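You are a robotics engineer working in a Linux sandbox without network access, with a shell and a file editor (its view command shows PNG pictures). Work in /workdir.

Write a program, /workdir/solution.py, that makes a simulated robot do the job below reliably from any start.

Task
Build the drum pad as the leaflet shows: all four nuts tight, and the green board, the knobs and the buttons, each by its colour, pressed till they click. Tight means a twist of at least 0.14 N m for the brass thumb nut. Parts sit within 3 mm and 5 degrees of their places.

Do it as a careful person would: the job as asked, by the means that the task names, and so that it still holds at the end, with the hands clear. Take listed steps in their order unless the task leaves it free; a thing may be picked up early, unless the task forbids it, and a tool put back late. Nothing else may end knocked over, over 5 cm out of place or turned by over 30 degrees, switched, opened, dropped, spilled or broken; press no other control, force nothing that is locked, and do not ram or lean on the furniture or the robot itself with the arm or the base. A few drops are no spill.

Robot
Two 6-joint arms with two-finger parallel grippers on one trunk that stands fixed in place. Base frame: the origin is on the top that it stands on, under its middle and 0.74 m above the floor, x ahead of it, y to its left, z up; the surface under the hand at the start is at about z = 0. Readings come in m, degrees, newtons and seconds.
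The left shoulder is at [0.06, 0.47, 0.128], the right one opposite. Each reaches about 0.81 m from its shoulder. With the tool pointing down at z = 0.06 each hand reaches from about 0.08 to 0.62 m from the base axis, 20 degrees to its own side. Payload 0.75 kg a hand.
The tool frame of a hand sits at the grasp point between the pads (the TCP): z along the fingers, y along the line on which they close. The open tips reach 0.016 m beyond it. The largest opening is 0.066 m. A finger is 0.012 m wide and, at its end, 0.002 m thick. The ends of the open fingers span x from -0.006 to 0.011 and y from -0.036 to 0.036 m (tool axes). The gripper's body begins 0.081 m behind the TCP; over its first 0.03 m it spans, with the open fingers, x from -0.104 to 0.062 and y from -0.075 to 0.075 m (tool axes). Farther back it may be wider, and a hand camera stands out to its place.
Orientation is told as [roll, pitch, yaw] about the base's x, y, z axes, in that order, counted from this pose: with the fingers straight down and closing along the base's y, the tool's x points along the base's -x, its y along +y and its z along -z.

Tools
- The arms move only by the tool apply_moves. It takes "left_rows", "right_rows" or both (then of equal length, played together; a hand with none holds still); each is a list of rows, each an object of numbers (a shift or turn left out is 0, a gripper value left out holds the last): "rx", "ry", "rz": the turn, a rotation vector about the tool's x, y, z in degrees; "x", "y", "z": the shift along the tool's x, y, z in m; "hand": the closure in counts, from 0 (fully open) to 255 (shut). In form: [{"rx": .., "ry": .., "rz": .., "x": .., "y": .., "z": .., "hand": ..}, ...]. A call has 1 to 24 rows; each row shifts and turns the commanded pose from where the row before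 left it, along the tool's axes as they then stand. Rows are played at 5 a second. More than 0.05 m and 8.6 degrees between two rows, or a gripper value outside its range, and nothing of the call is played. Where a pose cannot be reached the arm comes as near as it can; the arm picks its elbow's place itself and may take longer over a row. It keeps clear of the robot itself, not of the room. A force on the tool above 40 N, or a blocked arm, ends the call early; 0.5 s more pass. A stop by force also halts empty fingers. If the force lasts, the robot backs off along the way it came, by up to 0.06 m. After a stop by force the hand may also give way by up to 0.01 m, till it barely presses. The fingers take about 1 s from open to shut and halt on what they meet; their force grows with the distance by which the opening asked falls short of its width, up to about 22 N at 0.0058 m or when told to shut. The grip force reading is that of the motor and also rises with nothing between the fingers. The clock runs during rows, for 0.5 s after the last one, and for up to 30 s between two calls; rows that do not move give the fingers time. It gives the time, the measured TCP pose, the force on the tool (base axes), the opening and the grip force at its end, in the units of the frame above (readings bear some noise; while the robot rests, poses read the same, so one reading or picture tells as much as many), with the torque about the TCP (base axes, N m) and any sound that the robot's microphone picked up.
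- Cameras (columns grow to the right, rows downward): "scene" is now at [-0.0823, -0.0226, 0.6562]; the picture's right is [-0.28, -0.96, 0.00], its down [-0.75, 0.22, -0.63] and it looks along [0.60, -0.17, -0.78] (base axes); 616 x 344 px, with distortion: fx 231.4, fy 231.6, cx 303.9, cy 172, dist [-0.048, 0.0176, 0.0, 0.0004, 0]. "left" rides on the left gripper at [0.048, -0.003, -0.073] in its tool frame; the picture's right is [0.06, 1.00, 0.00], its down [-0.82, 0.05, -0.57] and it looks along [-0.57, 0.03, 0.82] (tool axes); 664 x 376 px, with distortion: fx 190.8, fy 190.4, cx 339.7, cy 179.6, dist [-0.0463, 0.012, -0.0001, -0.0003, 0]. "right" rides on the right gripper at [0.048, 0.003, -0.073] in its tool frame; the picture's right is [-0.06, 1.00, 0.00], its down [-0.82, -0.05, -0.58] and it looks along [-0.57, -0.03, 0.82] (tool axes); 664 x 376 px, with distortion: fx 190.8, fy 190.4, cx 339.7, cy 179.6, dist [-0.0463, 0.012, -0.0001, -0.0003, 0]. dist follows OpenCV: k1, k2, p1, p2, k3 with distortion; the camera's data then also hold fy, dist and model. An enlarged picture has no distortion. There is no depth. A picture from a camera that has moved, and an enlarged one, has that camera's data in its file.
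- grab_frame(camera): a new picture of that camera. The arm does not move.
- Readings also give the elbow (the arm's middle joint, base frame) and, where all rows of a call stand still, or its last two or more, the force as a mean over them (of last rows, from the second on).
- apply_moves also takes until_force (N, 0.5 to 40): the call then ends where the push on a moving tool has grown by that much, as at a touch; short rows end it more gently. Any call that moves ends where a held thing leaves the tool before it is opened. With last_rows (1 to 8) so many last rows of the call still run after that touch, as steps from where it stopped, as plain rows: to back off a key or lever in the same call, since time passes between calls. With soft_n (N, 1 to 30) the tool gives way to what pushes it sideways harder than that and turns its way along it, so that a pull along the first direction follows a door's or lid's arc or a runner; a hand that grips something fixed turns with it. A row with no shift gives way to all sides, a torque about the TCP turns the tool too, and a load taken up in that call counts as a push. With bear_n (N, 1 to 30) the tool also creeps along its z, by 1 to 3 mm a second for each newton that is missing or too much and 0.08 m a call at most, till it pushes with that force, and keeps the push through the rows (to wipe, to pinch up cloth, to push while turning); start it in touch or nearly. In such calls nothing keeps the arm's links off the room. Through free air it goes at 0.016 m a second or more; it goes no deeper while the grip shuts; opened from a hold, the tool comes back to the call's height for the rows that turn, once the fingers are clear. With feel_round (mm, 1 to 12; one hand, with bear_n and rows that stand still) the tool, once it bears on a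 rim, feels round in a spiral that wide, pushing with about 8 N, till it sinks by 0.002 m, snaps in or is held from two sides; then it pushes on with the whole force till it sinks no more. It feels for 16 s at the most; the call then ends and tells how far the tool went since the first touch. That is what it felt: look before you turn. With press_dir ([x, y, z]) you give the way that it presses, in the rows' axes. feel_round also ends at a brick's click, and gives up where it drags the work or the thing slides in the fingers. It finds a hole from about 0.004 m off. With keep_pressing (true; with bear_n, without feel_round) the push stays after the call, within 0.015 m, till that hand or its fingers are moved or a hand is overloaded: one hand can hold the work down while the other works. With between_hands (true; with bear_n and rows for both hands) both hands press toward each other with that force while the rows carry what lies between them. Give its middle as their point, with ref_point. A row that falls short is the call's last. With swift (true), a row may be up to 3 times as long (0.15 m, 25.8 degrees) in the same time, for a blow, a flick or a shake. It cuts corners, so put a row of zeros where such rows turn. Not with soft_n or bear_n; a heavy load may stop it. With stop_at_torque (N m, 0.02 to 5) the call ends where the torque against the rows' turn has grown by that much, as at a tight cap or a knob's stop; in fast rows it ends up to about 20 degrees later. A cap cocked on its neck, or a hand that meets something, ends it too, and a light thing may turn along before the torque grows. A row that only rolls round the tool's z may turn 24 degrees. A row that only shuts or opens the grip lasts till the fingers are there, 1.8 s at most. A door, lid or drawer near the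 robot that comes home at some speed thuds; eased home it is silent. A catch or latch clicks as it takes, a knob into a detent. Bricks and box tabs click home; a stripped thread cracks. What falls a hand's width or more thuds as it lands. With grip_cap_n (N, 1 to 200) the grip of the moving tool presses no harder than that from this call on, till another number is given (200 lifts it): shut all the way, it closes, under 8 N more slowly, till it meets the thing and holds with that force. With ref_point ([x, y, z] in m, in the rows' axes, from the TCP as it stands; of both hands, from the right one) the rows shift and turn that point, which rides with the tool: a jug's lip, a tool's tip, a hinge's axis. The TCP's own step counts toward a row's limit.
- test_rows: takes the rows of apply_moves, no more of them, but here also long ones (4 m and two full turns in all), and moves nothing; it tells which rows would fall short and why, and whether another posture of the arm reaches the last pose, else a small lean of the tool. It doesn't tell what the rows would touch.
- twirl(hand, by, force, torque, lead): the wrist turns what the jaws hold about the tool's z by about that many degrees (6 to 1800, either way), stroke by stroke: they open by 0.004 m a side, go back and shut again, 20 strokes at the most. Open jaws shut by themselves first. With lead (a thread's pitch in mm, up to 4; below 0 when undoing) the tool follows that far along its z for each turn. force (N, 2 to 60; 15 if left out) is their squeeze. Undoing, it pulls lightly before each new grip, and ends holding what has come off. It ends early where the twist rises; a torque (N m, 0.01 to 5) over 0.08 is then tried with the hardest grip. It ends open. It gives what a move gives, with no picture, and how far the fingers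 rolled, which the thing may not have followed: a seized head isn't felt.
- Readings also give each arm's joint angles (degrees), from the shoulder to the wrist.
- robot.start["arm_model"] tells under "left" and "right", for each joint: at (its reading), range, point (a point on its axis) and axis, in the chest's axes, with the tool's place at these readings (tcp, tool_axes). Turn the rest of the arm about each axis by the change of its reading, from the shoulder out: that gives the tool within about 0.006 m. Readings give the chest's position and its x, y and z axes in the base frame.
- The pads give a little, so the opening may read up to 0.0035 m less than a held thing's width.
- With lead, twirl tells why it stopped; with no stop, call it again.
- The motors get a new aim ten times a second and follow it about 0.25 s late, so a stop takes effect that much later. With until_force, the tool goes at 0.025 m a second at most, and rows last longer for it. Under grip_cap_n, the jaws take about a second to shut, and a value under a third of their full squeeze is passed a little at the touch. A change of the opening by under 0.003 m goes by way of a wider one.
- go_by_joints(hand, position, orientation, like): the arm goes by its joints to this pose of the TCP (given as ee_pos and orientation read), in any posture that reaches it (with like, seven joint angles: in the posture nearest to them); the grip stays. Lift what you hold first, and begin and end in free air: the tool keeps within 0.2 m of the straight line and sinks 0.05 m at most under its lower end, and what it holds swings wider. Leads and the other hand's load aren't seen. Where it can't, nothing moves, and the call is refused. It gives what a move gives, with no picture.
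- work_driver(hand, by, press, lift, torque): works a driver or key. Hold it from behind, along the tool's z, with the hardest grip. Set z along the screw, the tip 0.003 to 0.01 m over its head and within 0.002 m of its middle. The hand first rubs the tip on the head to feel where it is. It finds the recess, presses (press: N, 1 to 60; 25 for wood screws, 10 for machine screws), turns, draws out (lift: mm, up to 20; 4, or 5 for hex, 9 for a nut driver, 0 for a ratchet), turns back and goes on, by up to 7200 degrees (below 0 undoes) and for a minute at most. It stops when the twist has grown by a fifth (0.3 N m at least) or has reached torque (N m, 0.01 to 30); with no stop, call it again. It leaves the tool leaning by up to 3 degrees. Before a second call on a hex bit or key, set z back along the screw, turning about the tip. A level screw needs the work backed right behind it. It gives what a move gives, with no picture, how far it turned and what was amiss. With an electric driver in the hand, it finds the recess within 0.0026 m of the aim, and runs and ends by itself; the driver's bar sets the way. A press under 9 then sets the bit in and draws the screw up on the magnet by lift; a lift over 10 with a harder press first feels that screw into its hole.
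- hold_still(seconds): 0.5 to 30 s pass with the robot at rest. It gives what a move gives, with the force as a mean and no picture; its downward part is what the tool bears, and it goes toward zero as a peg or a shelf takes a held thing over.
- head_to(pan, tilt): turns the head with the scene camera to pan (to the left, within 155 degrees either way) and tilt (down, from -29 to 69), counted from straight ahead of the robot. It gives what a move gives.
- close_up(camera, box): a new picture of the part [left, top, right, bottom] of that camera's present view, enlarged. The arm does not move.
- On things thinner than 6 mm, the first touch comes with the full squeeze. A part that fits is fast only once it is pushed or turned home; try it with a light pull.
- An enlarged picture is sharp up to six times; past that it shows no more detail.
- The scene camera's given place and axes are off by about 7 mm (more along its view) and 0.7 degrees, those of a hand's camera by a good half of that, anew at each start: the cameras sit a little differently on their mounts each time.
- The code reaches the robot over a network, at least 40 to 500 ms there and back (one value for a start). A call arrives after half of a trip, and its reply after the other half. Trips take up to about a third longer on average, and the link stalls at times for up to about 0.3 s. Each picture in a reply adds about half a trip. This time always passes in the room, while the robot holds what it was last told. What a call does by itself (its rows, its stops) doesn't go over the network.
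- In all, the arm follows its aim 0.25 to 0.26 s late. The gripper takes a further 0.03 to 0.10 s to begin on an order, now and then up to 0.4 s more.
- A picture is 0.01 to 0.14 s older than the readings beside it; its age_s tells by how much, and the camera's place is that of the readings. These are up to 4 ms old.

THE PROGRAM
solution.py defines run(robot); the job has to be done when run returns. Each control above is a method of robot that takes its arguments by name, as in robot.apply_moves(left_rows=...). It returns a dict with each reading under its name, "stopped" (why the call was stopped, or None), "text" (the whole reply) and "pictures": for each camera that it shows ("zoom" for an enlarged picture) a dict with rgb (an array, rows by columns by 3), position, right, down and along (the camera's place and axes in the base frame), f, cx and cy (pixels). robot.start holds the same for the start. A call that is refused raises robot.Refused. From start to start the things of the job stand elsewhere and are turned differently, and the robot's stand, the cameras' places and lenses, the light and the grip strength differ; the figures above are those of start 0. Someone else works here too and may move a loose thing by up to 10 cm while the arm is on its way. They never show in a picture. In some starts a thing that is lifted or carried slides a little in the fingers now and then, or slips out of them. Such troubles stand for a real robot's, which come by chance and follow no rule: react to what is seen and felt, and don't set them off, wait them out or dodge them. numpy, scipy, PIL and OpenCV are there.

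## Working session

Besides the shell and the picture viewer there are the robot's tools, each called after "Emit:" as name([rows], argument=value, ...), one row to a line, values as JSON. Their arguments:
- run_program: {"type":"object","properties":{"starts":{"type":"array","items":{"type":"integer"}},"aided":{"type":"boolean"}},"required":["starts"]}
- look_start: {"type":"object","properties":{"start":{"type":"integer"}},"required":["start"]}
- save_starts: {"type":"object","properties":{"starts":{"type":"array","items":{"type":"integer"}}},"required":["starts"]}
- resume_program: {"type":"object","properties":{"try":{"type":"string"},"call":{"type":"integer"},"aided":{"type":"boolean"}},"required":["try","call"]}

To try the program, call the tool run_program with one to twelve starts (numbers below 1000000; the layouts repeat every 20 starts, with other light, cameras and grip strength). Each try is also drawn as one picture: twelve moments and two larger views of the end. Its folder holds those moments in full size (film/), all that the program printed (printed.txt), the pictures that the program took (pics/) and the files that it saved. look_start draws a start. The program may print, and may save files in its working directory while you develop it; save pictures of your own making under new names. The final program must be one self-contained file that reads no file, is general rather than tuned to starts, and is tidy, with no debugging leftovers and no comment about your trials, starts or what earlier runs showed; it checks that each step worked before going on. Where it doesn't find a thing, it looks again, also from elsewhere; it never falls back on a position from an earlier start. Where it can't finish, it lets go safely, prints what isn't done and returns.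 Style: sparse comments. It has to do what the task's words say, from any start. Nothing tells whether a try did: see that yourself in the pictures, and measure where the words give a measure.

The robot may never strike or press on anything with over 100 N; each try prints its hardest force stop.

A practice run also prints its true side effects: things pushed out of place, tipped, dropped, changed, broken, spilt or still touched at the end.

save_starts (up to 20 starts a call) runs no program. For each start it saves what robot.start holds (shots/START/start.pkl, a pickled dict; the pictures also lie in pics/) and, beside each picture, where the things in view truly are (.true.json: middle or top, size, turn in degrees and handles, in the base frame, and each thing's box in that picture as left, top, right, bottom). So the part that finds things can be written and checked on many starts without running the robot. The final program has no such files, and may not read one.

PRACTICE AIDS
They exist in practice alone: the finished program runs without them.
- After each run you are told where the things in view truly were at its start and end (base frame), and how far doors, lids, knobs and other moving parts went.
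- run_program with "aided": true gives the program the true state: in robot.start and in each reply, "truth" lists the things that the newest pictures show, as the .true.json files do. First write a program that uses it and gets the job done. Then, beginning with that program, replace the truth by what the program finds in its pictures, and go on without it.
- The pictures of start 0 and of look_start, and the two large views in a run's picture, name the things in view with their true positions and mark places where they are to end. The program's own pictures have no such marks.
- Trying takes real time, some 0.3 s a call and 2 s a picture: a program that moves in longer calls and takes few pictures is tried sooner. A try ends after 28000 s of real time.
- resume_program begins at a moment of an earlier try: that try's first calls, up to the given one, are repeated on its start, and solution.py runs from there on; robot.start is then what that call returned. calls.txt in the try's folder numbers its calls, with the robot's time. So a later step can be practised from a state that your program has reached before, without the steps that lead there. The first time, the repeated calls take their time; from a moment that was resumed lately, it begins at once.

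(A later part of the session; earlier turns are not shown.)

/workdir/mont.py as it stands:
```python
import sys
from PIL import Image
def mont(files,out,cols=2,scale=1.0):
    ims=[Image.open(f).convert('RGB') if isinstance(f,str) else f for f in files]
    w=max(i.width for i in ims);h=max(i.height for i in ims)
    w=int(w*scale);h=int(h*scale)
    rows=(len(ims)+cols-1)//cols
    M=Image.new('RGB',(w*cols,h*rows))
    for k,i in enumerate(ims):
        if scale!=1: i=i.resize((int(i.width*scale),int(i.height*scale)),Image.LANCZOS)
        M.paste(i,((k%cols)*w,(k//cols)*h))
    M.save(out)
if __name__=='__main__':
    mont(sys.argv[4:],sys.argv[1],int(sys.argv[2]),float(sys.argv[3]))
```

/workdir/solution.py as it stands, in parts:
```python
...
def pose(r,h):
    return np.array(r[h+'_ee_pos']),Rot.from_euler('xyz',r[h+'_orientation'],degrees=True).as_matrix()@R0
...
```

View /workdir/tmp/a.png

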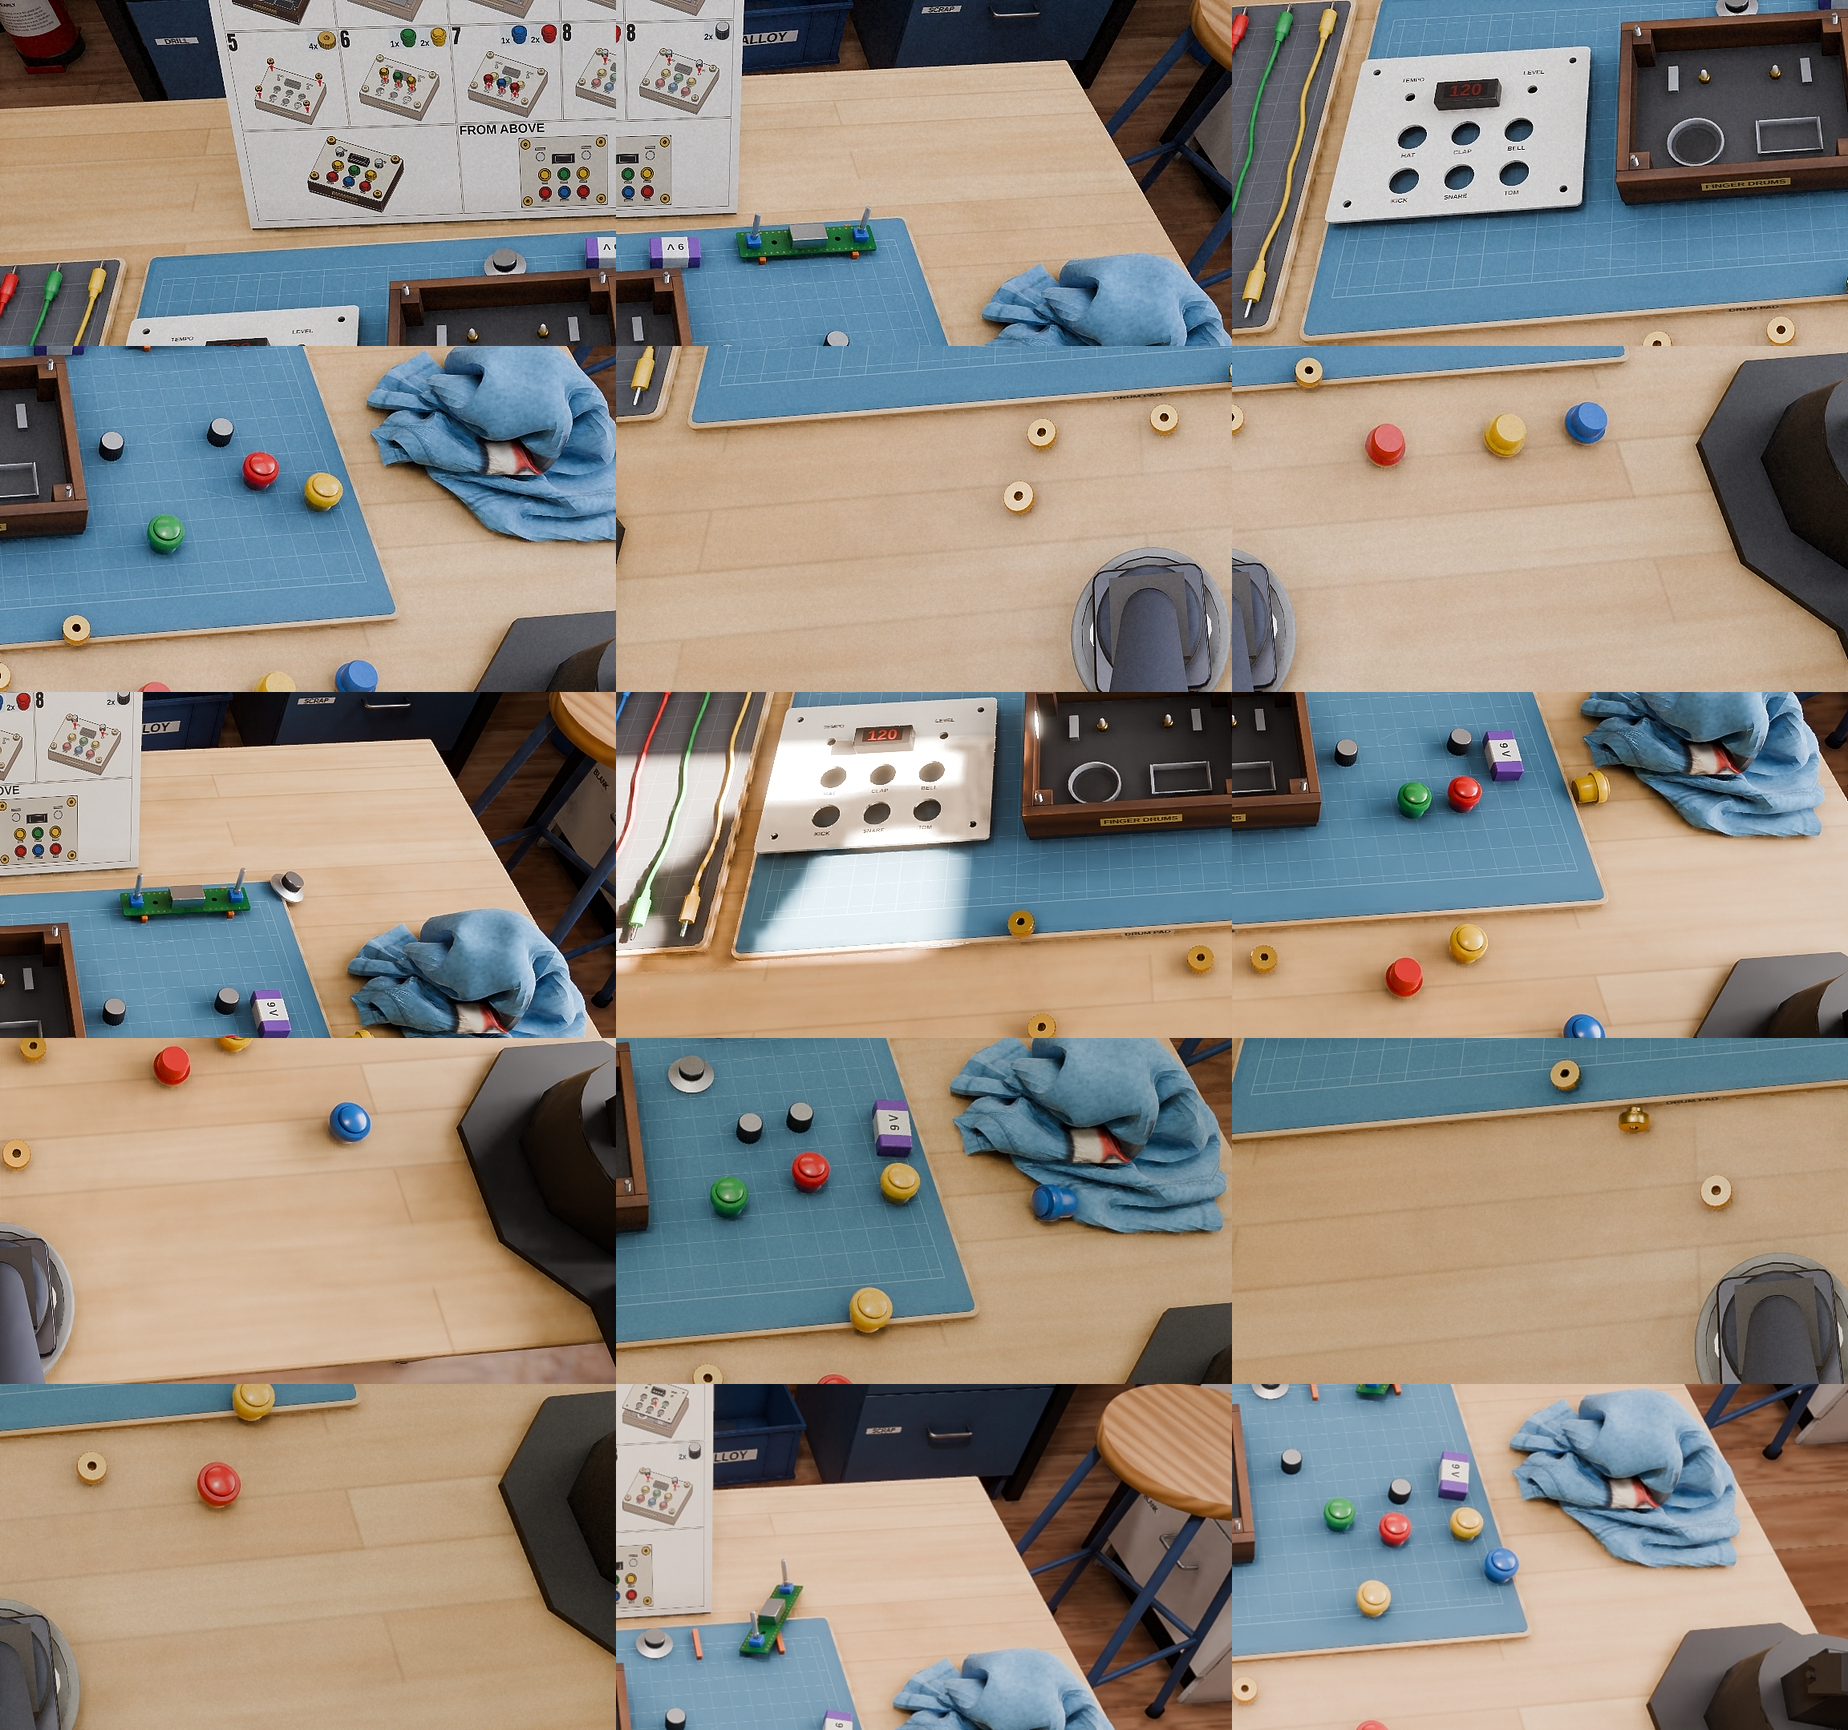

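```bash
cd /workdir; cat > src/a_geom.py <<'EOF'
"""Builds the finger drum pad with two soft arms, guided by the hand cameras.

The arms' readings are off by millimetres and degrees, so every picture is fitted to an edge
model of the kit. That gives the hand's true pose, and it trains a model of the arm's error.
Poses are 4 x 4 matrices in the kit's frame: the origin is on the bench under the case's
middle, x points to the case's back, y to its left.
"""
import cv2
import numpy as np
from scipy import ndimage
from scipy.spatial.transform import Rotation

cv2.setNumThreads(1)
MM = 1e-3
DEG = np.pi / 180
EX, EY, EZ = np.eye(3)
DOWN = np.diag([-1.0, 1.0, -1.0])


# ---------------------------------------------------------------- geometry

def unit(v):
    v = np.asarray(v, float)
    return v / np.maximum(np.linalg.norm(v, axis=-1, keepdims=True), 1e-12)


def norm(v):
    return float(np.linalg.norm(v))


def rot(v):
    return cv2.Rodrigues(np.asarray(v, float))[0]


def rotvec(R):
    s = 0.5 * np.array([R[2, 1] - R[1, 2], R[0, 2] - R[2, 0], R[1, 0] - R[0, 1]])
    c, n = 0.5 * (np.trace(R) - 1), norm(s)
    if c < -0.99:
        return Rotation.from_matrix(R).as_rotvec()
    return s if n < 1e-9 else s * np.arctan2(n, c) / n


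def frame(R=None, p=(0, 0, 0)):
    T = np.eye(4)
    if R is not None:
        T[:3, :3] = R
    T[:3, 3] = p
    return T


def inv(T):
    return frame(T[:3, :3].T, -T[:3, :3].T @ T[:3, 3])


def apply(T, X):
    return np.asarray(X, float) @ T[:3, :3].T + T[:3, 3]


def shifted(T, d):
    return frame(T[:3, :3], T[:3, 3] + d)


def nudged(T, d):
    """T shifted by d[:3] and turned about its own origin by d[3:], both in the outer axes."""
    return frame(rot(d[3:]) @ T[:3, :3], T[:3, 3] + d[:3])


def offset(A, B):
    """The d for which nudged(B, d) is A."""
    return np.r_[A[:3, 3] - B[:3, 3], rotvec(A[:3, :3] @ B[:3, :3].T)]


def square(R):
    U, _, V = np.linalg.svd(np.asarray(R, float))
    return U @ V


def angle_between(a, b):
    return float(np.arccos(np.clip(unit(a) @ unit(b), -1, 1)))


def aligning(a, b):
    """The least rotation that takes direction a to b."""
    axis = np.cross(unit(a), unit(b))
    if norm(axis) < 1e-6:
        axis = np.cross(a, EX if abs(unit(a)[0]) < 0.9 else EY)
    return rot(unit(axis) * angle_between(a, b))


def heading(a):
    return np.array([np.cos(a), np.sin(a), 0.0])


def pointing_down(yaw):
    return rot(EZ * yaw) @ DOWN


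def wrap(a, period=2 * np.pi):
    return (a + period / 2) % period - period / 2


def spread(shift, turn):
    """Information matrix of a pose known to so many mm and degrees (numbers or triples)."""
    s = np.r_[np.broadcast_to(shift, 3) * MM, np.broadcast_to(turn, 3) * DEG]
    return np.diag(1 / s ** 2)


# ---------------------------------------------------------------- pictures

class Picture:
    """One picture with its lens. told is the camera's pose as the robot reads it."""

    def __init__(self, data):
        self.rgb = np.ascontiguousarray(data["rgb"], np.uint8)
        self.h, self.w = self.rgb.shape[:2]
        self.f = np.array([data["f"], data.get("fy", data["f"])], float)
        self.c = np.array([data["cx"], data["cy"]], float) - 0.5
        self.dist = np.array(data.get("dist", np.zeros(5)), float)
        self.told = frame(square(np.array([data["right"], data["down"], data["along"]]).T), data["position"])
        self.hidden = None
        self._lab = None

    @property
    def lab(self):
        if self._lab is None:
            lab = cv2.cvtColor(self.rgb.astype(np.float32) / 255, cv2.COLOR_RGB2Lab)
            self._lab = cv2.GaussianBlur(lab, (0, 0), 0.7)
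        return self._lab

    def bend(self, n):
        k1, k2, p1, p2, k3 = self.dist
        x, y = n[..., 0], n[..., 1]
        r2 = np.minimum(x * x + y * y, 6.0)
        g = 1 + r2 * (k1 + r2 * (k2 + r2 * k3))
        return np.stack([x * g + 2 * p1 * x * y + p2 * (r2 + 2 * x * x),
                         y * g + p1 * (r2 + 2 * y * y) + 2 * p2 * x * y], -1)

    def project(self, X):
        """Pixels of points given in the camera's frame."""
        n = X[..., :2] / np.maximum(X[..., 2:], 1e-3)
        return (self.bend(n) if self.dist.any() else n) * self.f + self.c

    def rays(self, uv):
        goal = (np.asarray(uv, float) - self.c) / self.f
        n = goal.copy()
        for _ in range(12 if self.dist.any() else 0):
            n += goal - self.bend(n)
        return np.concatenate([n, np.ones_like(n[..., :1])], -1)

    def on_level(self, cam, uv, z):
        d = self.rays(uv) @ cam[:3, :3].T
        return cam[:3, 3] + d * (z - cam[2, 3]) / np.minimum(d[..., 2:], -1e-3)

    def shows(self, uv, margin=2):
        u, v = uv[..., 0], uv[..., 1]
        ok = (u >= margin) & (v >= margin) & (u < self.w - 1 - margin) & (v < self.h - 1 - margin)
        if self.hidden is not None:
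            ok &= ~self.hidden[np.clip(v + 0.5, 0, self.h - 1).astype(int), np.clip(u + 0.5, 0, self.w - 1).astype(int)]
        return ok


def sample(image, uv):
    """Bilinear samples of an image at an array of pixel places."""
    flat = np.clip(uv.reshape(-1, 2), -9, 9999).astype(np.float32)
    n = len(flat)
    grid = np.resize(flat, (n // 4096 + 1, min(n, 4096), 2))
    out = cv2.remap(image, grid, None, cv2.INTER_LINEAR, borderMode=cv2.BORDER_REPLICATE)
    return out.reshape((-1,) + image.shape[2:])[:n].reshape(uv.shape[:-1] + image.shape[2:])
EOF
cat > dev.py <<'EOF'
import glob,json,pickle,sys,os
from PIL import Image
from mont import mont
for _f in sorted(glob.glob('/workdir/src/*.py')): exec(compile(open(_f).read(),_f,'exec'))
np.set_printoptions(precision=2,suppress=True,linewidth=200)
def loadpic(base):
    d=json.load(open(base+'.json'));d['rgb']=np.array(Image.open(base+'.png').convert('RGB'));return Picture(d)
def rect(P,cam,z,x0,x1,y0,y1,s=5,grid=10):
    xs=np.arange(x1,x0,-1/s);ys=np.arange(y1,y0,-1/s)
    X=np.stack(list(np.meshgrid(xs,ys,indexing='ij'))+[np.full((len(xs),len(ys)),z)],-1)*MM
    im=sample(P.rgb,P.project(apply(inv(cam),X))).copy()
    im=(255*(im/255.)**.7).astype(np.uint8)
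    for x in range(int(np.ceil(x0/grid))*grid,int(x1),grid):
        for y in range(int(np.ceil(y0/grid))*grid,int(y1),grid):
            cv2.circle(im,(int((y1-y)*s),int((x1-x)*s)),1,(255,0,255) if x and y else (0,255,0),-1)
        cv2.putText(im,str(x),(0,int((x1-x)*s)+4),0,.4,(255,255,0),1)
    for y in range(int(np.ceil(y0/grid))*grid,int(y1),grid): cv2.putText(im,str(y),(int((y1-y)*s)-10,10),0,.35,(255,255,0),1)
    return Image.fromarray(im)
EOF
cat > tmp/v.py <<'EOF'
import sys;sys.path.insert(0,'/workdir')
from dev import *
P=loadpic('runs/002_start0/pics/004_zoom');Q=loadpic('runs/002_start0/pics/005_zoom')
k=frame(None,[-.39,.05,0]);pl=frame(None,[-.39,-.182,0])
mont([rect(Q,pl@Q.told,24,-100,100,-115,115,3.5),rect(P,k@P.told,55,-100,100,-115,115,3.5),rect(P,k@P.told,15,-100,100,-115,115,3.5)],'tmp/a.png',2)
EOF
python tmp/v.py
```

```text
(no output)
```

View /workdir/tmp/a.png

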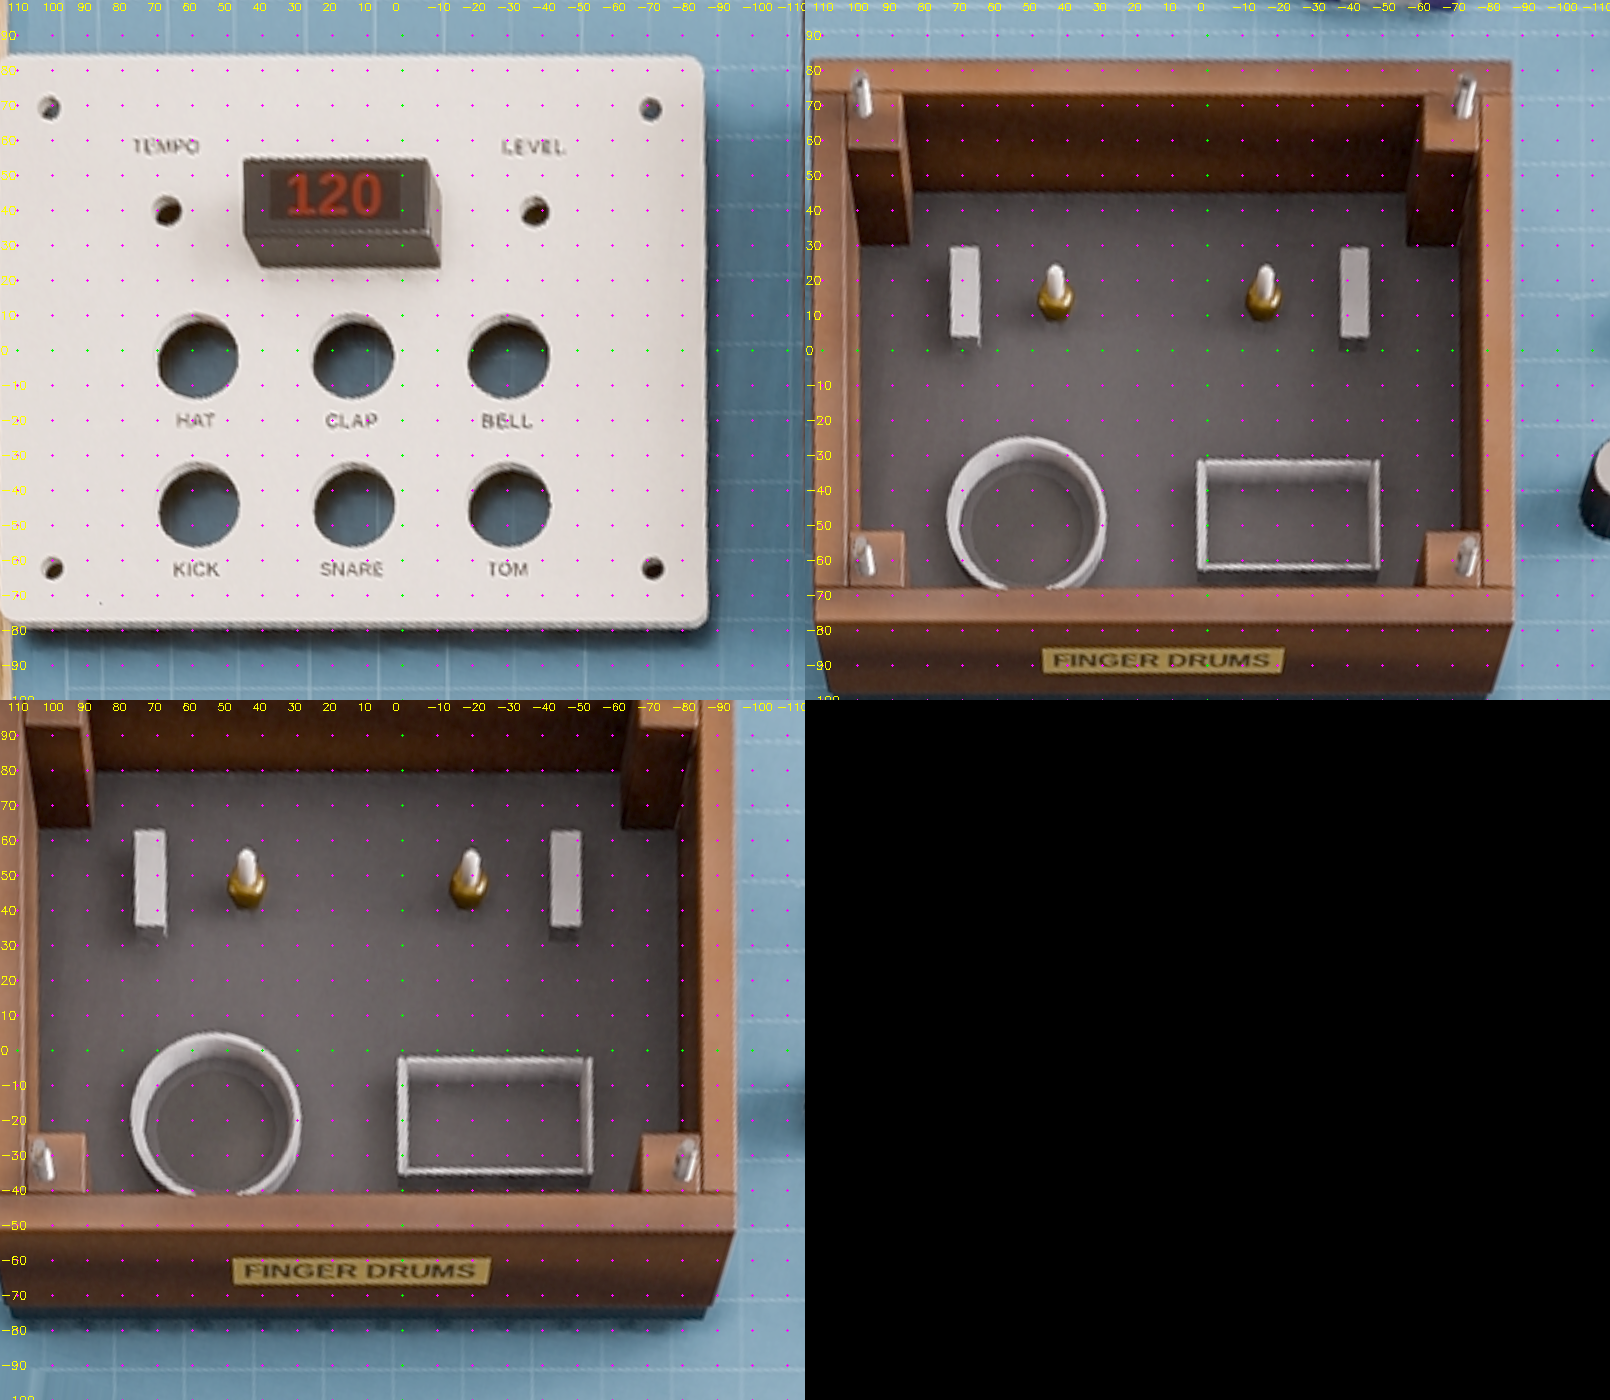

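```bash
cd /workdir; sed -i 's/data\["cy"\]\], float) - 0.5/data["cy"]], float)/' src/a_geom.py
cat > src/b_edges.py <<'EOF'


# ---------------------------------------------------------------- fitting edge models

ANY = (0, 0, 0)
LIGHTER, DARKER = (1, 0, 0), (-1, 0, 0)


class Edges:
    """Points on a body's edges, each between a flat face and a wall.

    tone is the way that the colour (in Lab) differs inside the body's outline from outside.
    A crease is used whenever its face shows, any other point only where it forms the outline.
    """

    def __init__(self, table=None, blocks=()):
        self.table = np.zeros((0, 17)) if table is None else table
        self.blocks = list(blocks)

    def __add__(self, other):
        return Edges(np.vstack([self.table, other.table]), self.blocks + other.blocks)

    @staticmethod
    def of(points, tangent, face, wall, tone, crease=False, weight=1.0):
        n = len(points)
        columns = [np.broadcast_to(np.asarray(c, float), (n, 3)) for c in (points, tangent, face, wall, unit(tone))]
        return Edges(np.hstack(columns + [np.tile([float(crease), weight], (n, 1))]))

    def at(self, T):
        table = self.table.copy()
        table[:, :3] = apply(T, table[:, :3])
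        for k in (3, 6, 9):
            table[:, k:k + 3] = table[:, k:k + 3] @ T[:3, :3].T
        return Edges(table, [(T @ B, half) for B, half in self.blocks])

    def seen_from(self, eye):
        """Rows of place, tangent, inward direction, tone and weight for the points in sight."""
        t = self.table
        view = unit(eye - t[:, :3])
        face, wall = (view * t[:, 6:9]).sum(1), (view * t[:, 9:12]).sum(1)
        keep = ((face > 0.05) & ((wall < 0.03) | (t[:, 15] > 0))) | ((face < 0.03) & (wall > 0.03))
        inward = -np.where((face > 0.05)[:, None], t[:, 9:12], t[:, 6:9] + t[:, 9:12])
        rows = np.hstack([t[:, :6], inward, t[:, 12:15], t[:, 16:]])[keep]
        return rows[~behind(self.blocks, rows[:, :3], eye)]


def behind(blocks, X, eye):
    """Which points have one of the boxes between them and the eye."""
    hit = np.zeros(len(X), bool)
    for B, half in blocks:
        a = (X - B[:3, 3]) @ B[:3, :3]
        d = (eye - B[:3, 3]) @ B[:3, :3] - a + 1e-9
        t0, t1 = (-half - a) / d, (half - a) / d
        hit |= np.minimum(np.maximum(t0, t1).min(1), 1) > np.maximum(np.minimum(t0, t1).max(1), 0)
    return hit


def block(x, y, hx, hy, z0, z1):
    """A box that hides what is behind it. Like the other builders it takes mm."""
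    return Edges(blocks=[(frame(None, np.array([x, y, (z0 + z1) / 2]) * MM),
                          (np.array([hx, hy, (z1 - z0) / 2]) - 0.15) * MM)])


def line(a, b, face, wall, tone, step=3.0, trim=1.5, **kind):
    a, b = np.array(a, float), np.array(b, float)
    along = unit(b - a)
    points = np.linspace(a + trim * along, b - trim * along, max(2, round(norm(b - a) / step)))
    return Edges.of(points * MM, along, face, wall, tone, **kind)


def oblong(x, y, hx, hy, z, tone, up=1, out=1, **kind):
    edges = Edges()
    for s in (1, -1):
        edges += line((x + s * hx, y - hy, z), (x + s * hx, y + hy, z), up * EZ, out * s * EX, tone, **kind)
        edges += line((x - hx, y + s * hy, z), (x + hx, y + s * hy, z), up * EZ, out * s * EY, tone, **kind)
    return edges


def ring(x, y, r, z, tone, up=1, out=1, n=28, **kind):
    a = np.arange(n) * 2 * np.pi / n
    radial = np.stack([np.cos(a), np.sin(a), 0 * a], 1)
    return Edges.of((radial * r + [x, y, z]) * MM, np.cross(EZ, radial), up * EZ, out * radial, tone, **kind)


def traced(pic, shape, T):
    """A shape at pose T in the camera's frame: its points, their pixels and inward normals, tones, weights."""
    rows = shape.seen_from(inv(T)[:3, 3])
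    X = apply(T, rows[:, :3])
    uv = pic.project(X)
    keep = (X[:, 2] > 0.02) & (np.abs(X[:, :2]).max(1) < 2.3 * X[:, 2]) & pic.shows(uv)
    rows, X, uv = rows[keep], X[keep], uv[keep]
    slope = np.stack([(pic.project(X + 1e-5 * e) - uv) / 1e-5 for e in np.eye(3)], -1)
    along = unit(np.einsum("nij,nj->ni", slope, rows[:, 3:6] @ T[:3, :3].T))
    normal = along[:, ::-1] * [1, -1]
    inward = np.einsum("nij,nj->ni", slope, rows[:, 6:9] @ T[:3, :3].T)
    normal *= np.where((normal * inward).sum(1) < 0, -1, 1)[:, None]
    return X, uv, normal, np.einsum("ni,nij->nj", normal, slope), rows[:, 9:12], rows[:, 12]


def edge_strength(pic, uv, normal, tone, steps, blur=1.0):
    """The colour step across each point's edge, at the given distances along its normal."""
    along = normal[:, ::-1] * [1, -1]
    at = uv[:, None] + normal[:, None] * steps[None, :, None]
    side = np.array([-1.0, 0, 1.0])[:, None, None, None] * blur * along[None, :, None]
    half = blur * normal[None, :, None]
    step = (sample(pic.lab, at + side + half) - sample(pic.lab, at + side - half)).mean(0)
    signed = np.einsum("nsc,nc->ns", step, tone)
    strength = np.where(tone.any(1)[:, None], signed, np.linalg.norm(step, axis=2))
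    return np.maximum(strength, 0) * pic.shows(at, 1)


def nearest_edges(pic, uv, normal, tone, reach):
    """For each point the distance to the picture's best edge near it, and how distinct that is."""
    pitch = max(0.5, reach / 10)
    steps = np.arange(-np.ceil(reach / pitch) - 1, np.ceil(reach / pitch) + 2) * pitch
    g = edge_strength(pic, uv, normal, tone, steps, max(1.0, pitch * 0.7))
    mid = g[:, 1:-1]
    peak = (mid >= g[:, :-2]) & (mid > g[:, 2:]) & (mid > 1.5)
    merit = peak * np.sqrt(mid) * np.exp(-0.5 * (steps[1:-1] / (0.8 * reach)) ** 2)
    k, i = merit.argmax(1) + 1, np.arange(len(uv))
    a, b, c = g[i, k - 1], g[i, k], g[i, k + 1]
    distance = steps[k] + pitch * np.clip(0.5 * (a - c) / np.minimum(a - 2 * b + c, -1e-6), -0.5, 0.5)
    return distance, (merit.max(1) > 0) * np.clip((b - 1.0) / 6.0, 0, 1)


class Fit:
    """A fitted pose, its information matrix, the share of the model's edges found, and their count."""

    def __init__(self, pose, info, share, count):
        self.pose, self.info, self.share, self.count = pose, info, share, count


def fit(views, shape, pose, prior, reaches, moving_camera=False, guess=None):
    """Fits a shape's pose in views, pairs of a picture and its camera's pose.

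    With moving_camera the shape stands still, and pose is that of the tool that carries the cameras.
    prior is the information matrix of the given pose, guess another pose to begin from.
    """
    T = pose if guess is None else guess
    info, share, count = np.zeros((6, 6)), 0.0, 0.0
    for reach in reaches:
        J, r, w, weight, near = [], [], [], [], []
        for pic, cam in views:
            world = T @ cam if moving_camera else cam
            X, uv, normal, slope, tone, wt = traced(pic, shape, inv(world) if moving_camera else inv(cam) @ T)
            if len(X) == 0:
                continue
            scale = max(1.5, reach * pic.f[0] / views[0][0].f[0])
            distance, clear = nearest_edges(pic, uv, normal, tone, scale)
            g = slope @ world[:3, :3].T * (-1 if moving_camera else 1)
            J.append(np.hstack([g, np.cross(apply(world, X) - T[:3, 3], g)]))
            r.append(distance), w.append(clear * wt), weight.append(wt), near.append(np.full(len(X), scale))
        if sum(map(len, r)) < 6:
            return Fit(T, np.zeros((6, 6)), 0.0, 0.0)
        J, r, w, weight, near = map(np.concatenate, (J, r, w, weight, near))
        d, away = np.zeros(6), offset(T, pose)
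        for narrow in (1.0, 0.6, 0.4, 0.35):
            k = w / (1 + ((r - J @ d) / (narrow * near)) ** 2) ** 2 / (0.6 * near) ** 2
            info = J.T @ (J * k[:, None])
            d = np.linalg.solve(info + prior, J.T @ (k * r) - prior @ away)
        T = nudged(T, d)
        count = float((w * np.exp(-0.5 * ((r - J @ d) / (0.5 * near)) ** 2)).sum())
        share = count / weight.sum()
    return Fit(T, info, share, count)
EOF
cat >> dev.py <<'EOF'
def draw(pic,shape,T,s=2,im=None,col=(255,0,255)):
    im=cv2.resize(pic.rgb,None,fx=s,fy=s,interpolation=cv2.INTER_CUBIC) if im is None else np.array(im)
    X,uv,n,_,_,_=traced(pic,shape,T)
    for p in uv: cv2.circle(im,tuple(int(round(v*16)) for v in (p+.5)*s-.5),12,col,-1,cv2.LINE_AA,4)
    return Image.fromarray(im)
def label(im,t):
    a=np.array(im);cv2.putText(a,t,(4,16),0,.55,(0,0,0),3);cv2.putText(a,t,(4,16),0,.55,(255,255,0),1);return Image.fromarray(a)
EOF
cat > tmp/model.py <<'EOF'
import sys;sys.path.insert(0,'/workdir')
from dev import *
D=dict(top=53.,wall=9.,blk=16.,ringx=-32.,ringy=38.,ringo=22.7,ringi=20.7,ringz=22.,frx=-32.,fry=-38.,frhx=15.5,frhy=26.5,frt=2.,frz=22.,supx=37.,supy=55.,suphx=13.,suphy=4.,supz=23.,
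 studx=66.,study=86.,studr=3.1,shx=37.,shy=52.,shr=4.,b0=-4.,b1=-46.,by=44.,br=11.5,pth=3.,dx=32.,dhx=11.,dhy=25.,dz=16.,plz=21.,ply=232.,plx=0.,
 matx0=-175.,matx1=175.,maty0=-340.,maty1=340.,matz=9.2,phx=80.,phy=100.,chx=80.,chy=100.)
def case(D):
    d=type('D',(),D)
    e=oblong(0,0,d.chx,d.chy,d.top,(0,.6,1),step=4.01)+oblong(0,0,d.chx-d.wall,d.chy-d.wall,d.top,LIGHTER,out=-1,crease=True,trim=18,step=5.05)
    for s in(1,-1):
        e+=block(s*(d.chx-d.wall/2),0,d.wall/2,d.chy,9,d.top)+block(0,s*(d.chy-d.wall/2),d.chx,d.wall/2,9,d.top)
        e+=oblong(d.supx,s*d.supy,d.suphx,d.suphy,d.supz,LIGHTER)
        for t in(1,-1):
            a,b=d.chx-d.wall,d.chy-d.wall
            e+=line((s*(a-d.blk),t*b,d.top),(s*(a-d.blk),t*(b-d.blk),d.top),EZ,-s*EX,LIGHTER,crease=True)+line((s*a,t*(b-d.blk),d.top),(s*(a-d.blk),t*(b-d.blk),d.top),EZ,-t*EY,LIGHTER,crease=True)
            e+=block(s*(a-d.blk/2),t*(b-d.blk/2),d.blk/2,d.blk/2,9,d.top)
    e+=ring(d.ringx,d.ringy,d.ringo,d.ringz,LIGHTER,n=48)+ring(d.ringx,d.ringy,d.ringi,d.ringz,LIGHTER,out=-1,n=48)
    e+=oblong(d.frx,d.fry,d.frhx,d.frhy,d.frz,LIGHTER)+oblong(d.frx,d.fry,d.frhx-d.frt,d.frhy-d.frt,d.frz,LIGHTER,out=-1)
    return e
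def plate(D):
    d=type('D',(),D);e=Edges()
    for z,up in((d.pth,1),(0,-1)):
        e+=oblong(0,0,d.phx,d.phy,z,LIGHTER,up=up,trim=6,step=4.01)
        for s in(1,-1):
            e+=ring(d.shx,s*d.shy,d.shr,z,LIGHTER,up,-1,12)
            for t in(1,-1): e+=ring(s*d.studx,t*d.study,d.studr,z,LIGHTER,up,-1,12)
        for x in(d.b0,d.b1):
            for y in(-d.by,0,d.by): e+=ring(x,y,d.br,z,LIGHTER,up,-1)
    e+=oblong(d.dx,0,d.dhx,d.dhy,d.dz,DARKER)+oblong(d.dx,0,d.dhx,d.dhy,d.pth,DARKER,up=-1)+block(d.dx,0,d.dhx,d.dhy,d.pth,d.dz)
    return e
def mat(D):
    d=type('D',(),D);e=oblong((d.matx0+d.matx1)/2,(d.maty0+d.maty1)/2,(d.matx1-d.matx0)/2,(d.maty1-d.maty0)/2,d.matz,(0,-.3,-1),step=8.2,trim=10)
    return e
def kit(D): return case(D)+plate(D).at(frame(None,np.array([D['plx'],D['ply'],D['plz']])*MM))+mat(D)
def fingermask(P):
    m=np.zeros((P.h,P.w),np.uint8)
    cv2.fillPoly(m,[np.array([[0,170],[150,165],[285,120],[290,170],[215,376],[0,376]]),np.array([[664,170],[520,170],[395,125],[390,170],[470,376],[664,376]])],1);P.hidden=m>0
def load(s,run='004'):
    L=pickle.load(open(f'/workdir/runs/{run}_start{s}/log.pkl','rb'))
    pl=[t for t in L[0][1]['truth'] if t['name']=='top plate'][0]['centre'];K=frame(None,[-pl[0],-pl[1]+.232,0])
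    out=[];last=None
    for e in L:
        if e[0] in('go','gj'): last=e
        if e[0]=='pic':
            P=Picture(list(e[3]['pictures'].values())[0]);P.cam=e[1];P.box=e[2];P.T=K@P.told;P.last=last;P.K=K;P.start={k:v for k,v in L[0][1].items()};P.s=s
            if e[1]!='scene' and not e[2]: fingermask(P)
            out.append(P)
    return out
EOF
cat > tmp/v.py <<'EOF'
from model import *
Ps=load(18);sc=[P for P in Ps if P.cam=='scene' and P.box]
sh=case(D)+plate(D).at(frame(None,[0,.232,.021]))
f=fit([(P,P.T) for P in sc],sh,np.eye(4),spread(15,.7),[25,16,10,6,4,2,1.5]);print(offset(f.pose,np.eye(4))*[1e3,1e3,1e3,57,57,57],f.share)
ims=[draw(P,kit(D),inv(P.T)@f.pose,1.3) for P in sc[:4]]
for P in [p for p in Ps if p.cam=='right'][1:5]:
    g=fit([(P,np.eye(4))],sh,P.T,spread(15,5),[20,14,10,7,5,3,2,1.5],True);print(offset(g.pose,P.T)*[1e3,1e3,1e3,57,57,57],g.share,g.count)
    ims.append(draw(P,kit(D),inv(g.pose),1.2,draw(P,sh,inv(P.T),1.2,col=(0,255,0))))
mont(ims,'/workdir/tmp/a.png',2)
EOF
cd tmp; time python v.py
```

```text
[-3.59  3.68  0.04  0.43  0.37 -0.1 ] 0.6749363409189658
[14.91  2.31  7.73 -0.01  4.45  1.85] 0.24552248305780633 185.61499719170158
[ 5.9   0.33  3.03 -1.82  2.1   1.55] 0.25290114751198933 122.90995769082683
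[ 12.3  -12.32   4.34  -2.14   3.39   1.72] 0.69077968874348 246.60834888142233
[ 13.53 -10.81   1.93  -1.51   3.76   1.89] 0.7175025927874225 513.7318564357945
real	0m2.745s
user	0m2.633s
sys	0m0.160s
```

View /workdir/tmp/a.png

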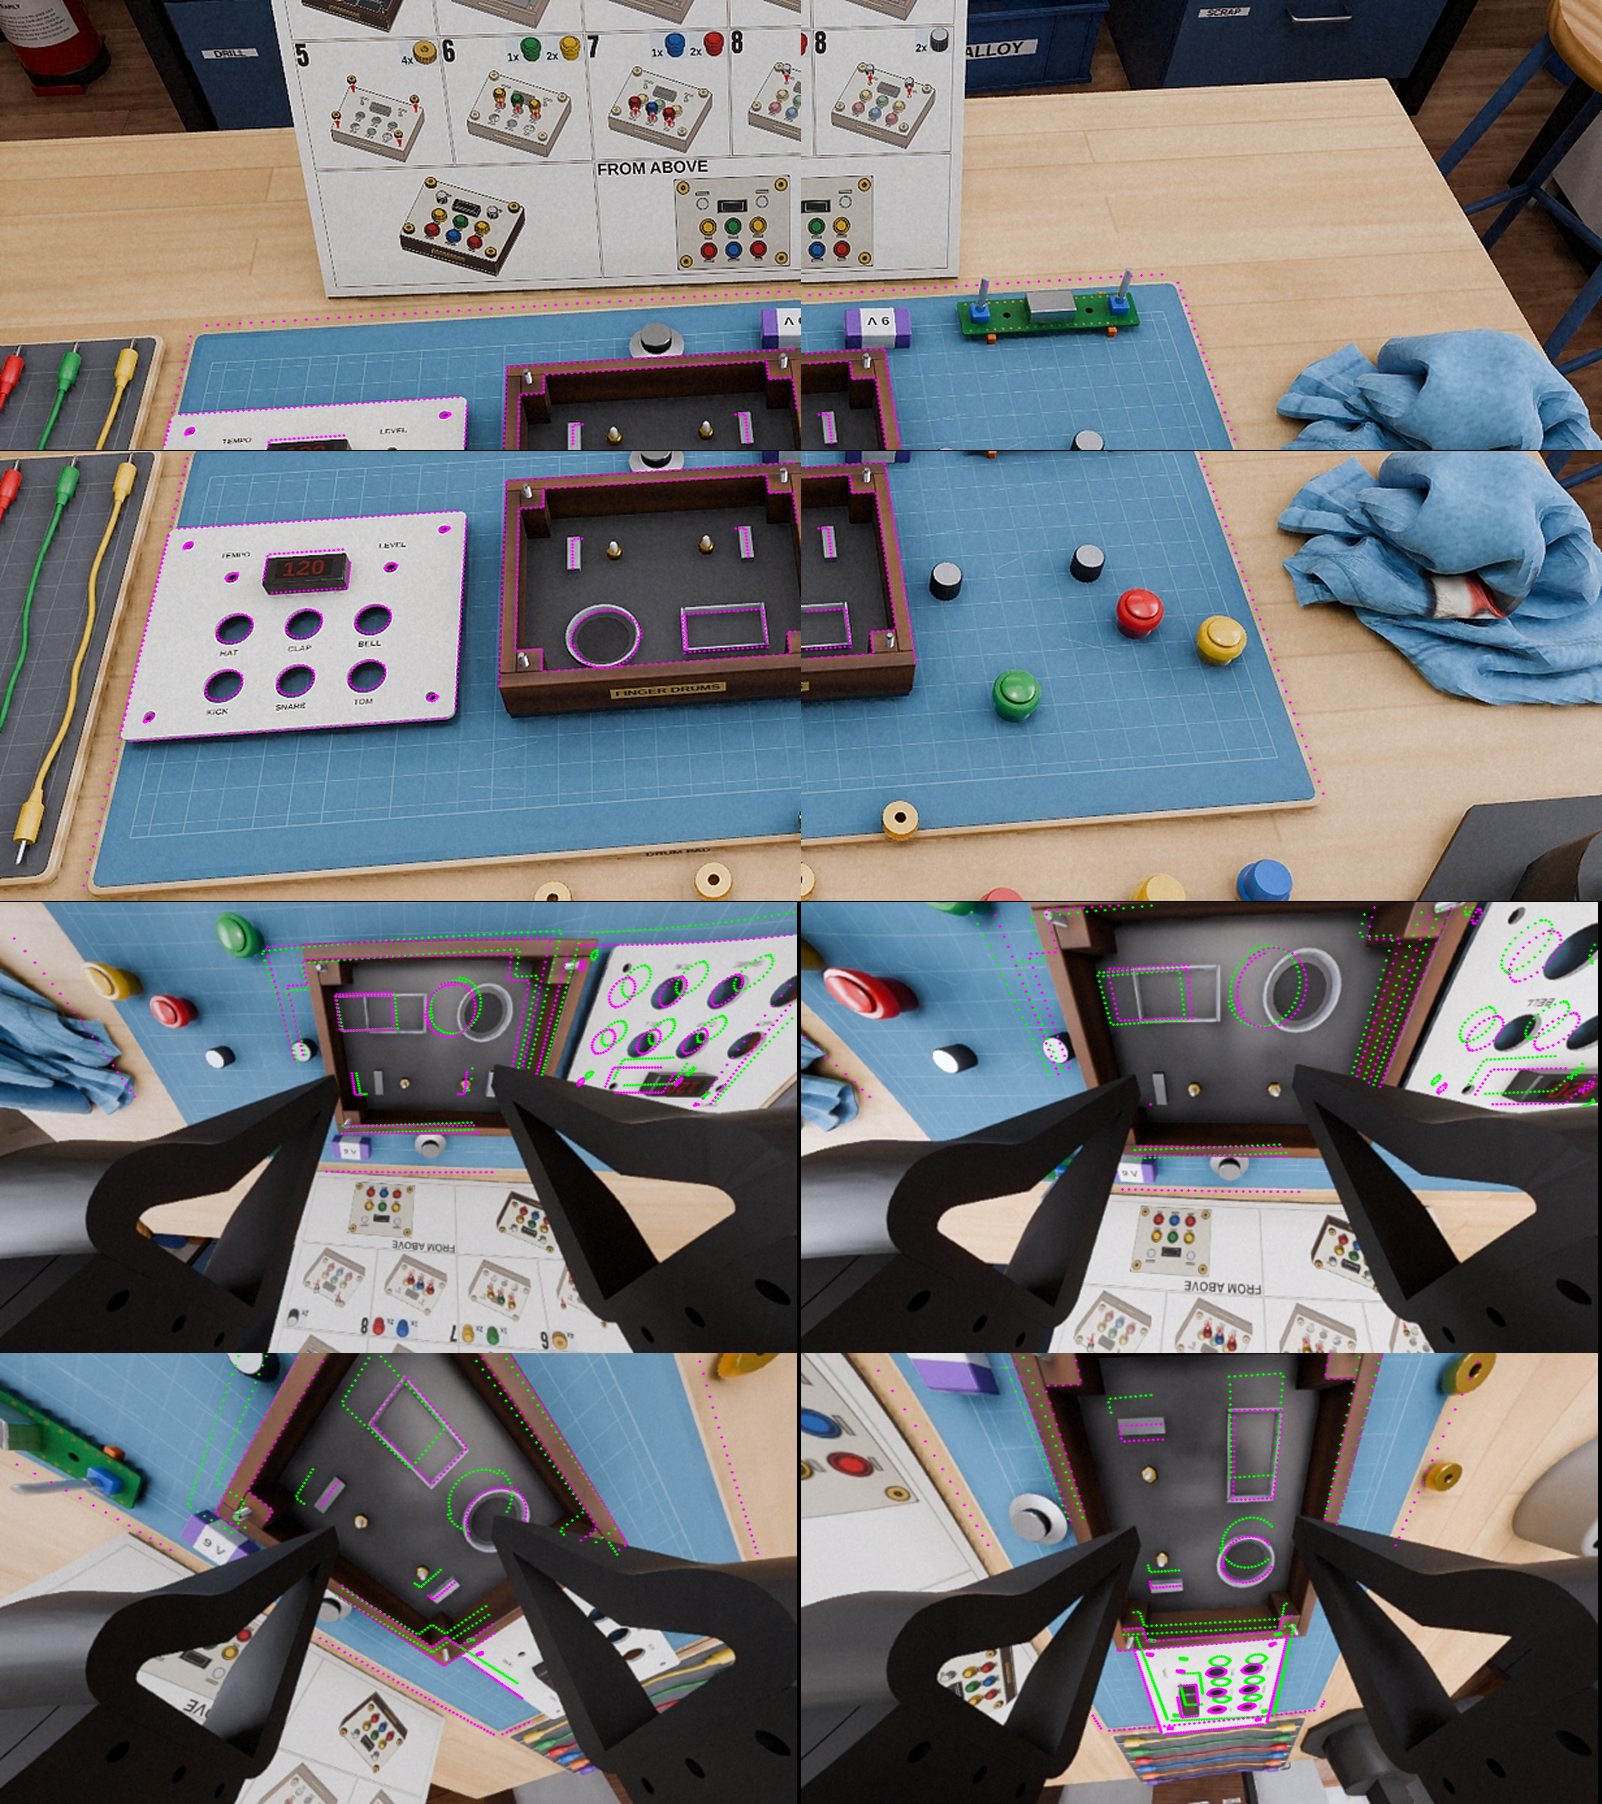

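```bash
cd /workdir; cat >> src/b_edges.py <<'EOF'


def likely_views(pic, shape, cams, count):
    """Of many camera poses close to the first, the indices of those that best explain the blurred picture."""
    X, _, normal, _, tone, _ = traced(pic, shape, inv(cams[0]))
    if len(X) < 10:
        return [0]
    some = slice(None, None, len(X) // 220 + 1)
    X, normal, tone = apply(cams[0], X[some]), normal[some], tone[some]
    soft = cv2.GaussianBlur(pic.lab, (0, 0), 3.0)
    slopes = [cv2.Sobel(soft, cv2.CV_32F, *d) / 8 for d in ((1, 0), (0, 1))]
    scores = []
    for batch in np.array_split(np.array(cams), len(cams) // 300 + 1):
        uv = pic.project((X[None] - batch[:, None, :3, 3]) @ batch[:, :3, :3])
        step = sum(sample(s, uv) * normal[None, :, k, None] for k, s in enumerate(slopes))
        scores.append((np.tanh((step * tone).sum(2) / 1.2) * pic.shows(uv)).sum(1))
    return list(np.argsort(-np.concatenate(scores))[:count])
EOF
cat > tmp/ba.py <<'EOF'
from model import *
def bundle(Ps,build,D,free,reaches,prior=lambda P:spread(20,5)):
    for reach in reaches:
        sh=build(D);dsh=[]
        for k in free:
            E=dict(D);E[k]+=1e-3;t=build(E).table;assert t.shape==sh.table.shape,k;dsh.append((t[:,:3]-sh.table[:,:3])/1e-3)
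        dsh=np.array(dsh);H=np.eye(len(free))*.05;b=np.zeros(len(free));sh2=Edges(sh.table.copy(),sh.blocks);sh2.table[:,16]=np.arange(len(sh.table));rs=[]
        for P in Ps:
            g=fit([(P,np.eye(4))],sh,P.F,prior(P),[reach,reach],True);P.F=g.pose;P.fit=g
            X,uv,n,sl,tone,idx=traced(P,sh2,inv(P.F));idx=idx.astype(int)
            r,w=nearest_edges(P,uv,n,tone,reach);G=sl@P.F[:3,:3].T
            Jc=-np.hstack([G,np.cross(apply(P.F,X)-P.F[:3,3],G)]);Jd=np.einsum('ni,kni->nk',G,dsh[:,idx])
            w=w/(1+(r/(.4*reach))**2)**2;rs.append((w*r*r).sum()/w.sum())
            A=Jc.T@(Jc*w[:,None])+prior(P);B=Jc.T@(Jd*w[:,None]);Ai=np.linalg.inv(A)
            H+=Jd.T@(Jd*w[:,None])-B.T@Ai@B;b+=Jd.T@(w*r)-B.T@Ai@(Jc.T@(w*r))
        d=np.linalg.solve(H,b)
        for k,v in zip(free,d):D[k]+=v*1.3
    print('rms',np.sqrt(np.mean(rs)),{k:round(float(D[k]),2) for k in free})
def wide(P,sh,T0,seed=0):
    rng=np.random.default_rng(seed)
    c=[T0]+[nudged(T0,rng.normal(size=6)*np.r_[[.009]*3,[2.6*DEG]*3]) for _ in range(4000)]
    fs=[fit([(P,np.eye(4))],sh,T0,spread(15,5),[10,7,5,3,2,1.5],True,c[i]) for i in likely_views(P,sh,c,6)]
    return max(fs,key=lambda f:f.count)
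if __name__=='__main__':
    D.update(matx0=-172,matx1=162,maty0=-334,maty1=334,ringx=-30,ringy=40,frx=-30,fry=-39,supy=58,top=53.2)
    All=[]
    for s in(1,6,17,18):
        Ps=load(s);sc=[P for P in Ps if P.cam=='scene' and P.box]
        f=fit([(P,P.T) for P in sc],kit(D),np.eye(4),spread(15,.7),[25,16,10,6,4,2,1.5])
        for P in sc:P.F=inv(f.pose)@P.T
        All+=[P for P in sc if len(traced(P,kit(D),inv(P.F))[0])>200]
        for P in Ps:
            if P.cam!='scene':
                g=wide(P,kit(D),P.T);P.F=g.pose;print(round(g.share,2),end=' ')
                if g.share>.42:All.append(P)
        print()
    free=[k for k in D if k not in('phx','phy','plz')]
    bundle(All,kit,D,free,[5,5,4,4,3,3,3,2,2,2,1.5,1.5,1.5,1.5])
    json.dump(D,open('D.json','w'))
EOF
cd tmp; time python ba.py
```

```text
0.77 0.65 0.48 0.69 0.71 0.68 0.67 0.65 0.62 0.67 0.72 0.71 0.64 0.68 0.69 0.7 0.58 0.62 0.71 0.58 0.56 0.61 0.64 
0.82 0.6 0.51 0.7 0.68 0.7 0.6 0.65 0.59 0.65 0.68 0.73 0.59 0.65 0.66 0.66 0.59 0.64 0.68 0.56 0.58 0.65 0.63 
0.82 0.61 0.51 0.66 0.56 0.66 0.6 0.68 0.48 0.56 0.62 0.72 0.61 0.51 0.56 0.6 0.59 0.6 0.69 0.54 0.54 0.57 0.52 
0.82 0.68 0.55 0.65 0.71 0.66 0.58 0.48 0.62 0.63 0.6 0.69 0.61 0.67 0.66 0.67 0.56 0.6 0.67 0.57 0.57 0.62 0.61 
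rms 0.19513121407126555 {'top': 54.02, 'wall': 9.39, 'blk': 16.0, 'ringx': -29.82, 'ringy': 40.05, 'ringo': 23.7, 'ringi': 21.38, 'ringz': 25.95, 'frx': -29.86, 'fry': -37.85, 'frhx': 16.33, 'frhy': 27.23, 'frt': 2.13, 'frz': 26.85, 'supx': 36.09, 'supy': 57.98, 'suphx': 13.18, 'suphy': 4.19, 'supz': 26.86, 'studx': 64.98, 'study': 84.99, 'studr': 3.13, 'shx': 36.16, 'shy': 52.03, 'shr': 4.22, 'b0': -4.95, 'b1': -46.95, 'by': 44.02, 'br': 11.99, 'pth': 3.02, 'dx': 30.02, 'dhx': 10.46, 'dhy': 25.44, 'dz': 15.12, 'ply': 232.19, 'plx': 0.16, 'matx0': -166.19, 'matx1': 166.8, 'maty0': -336.66, 'maty1': 336.59, 'matz': 8.04, 'chx': 79.6, 'chy': 99.66}
real	0m53.622s
user	1m10.691s
sys	0m0.725s
```

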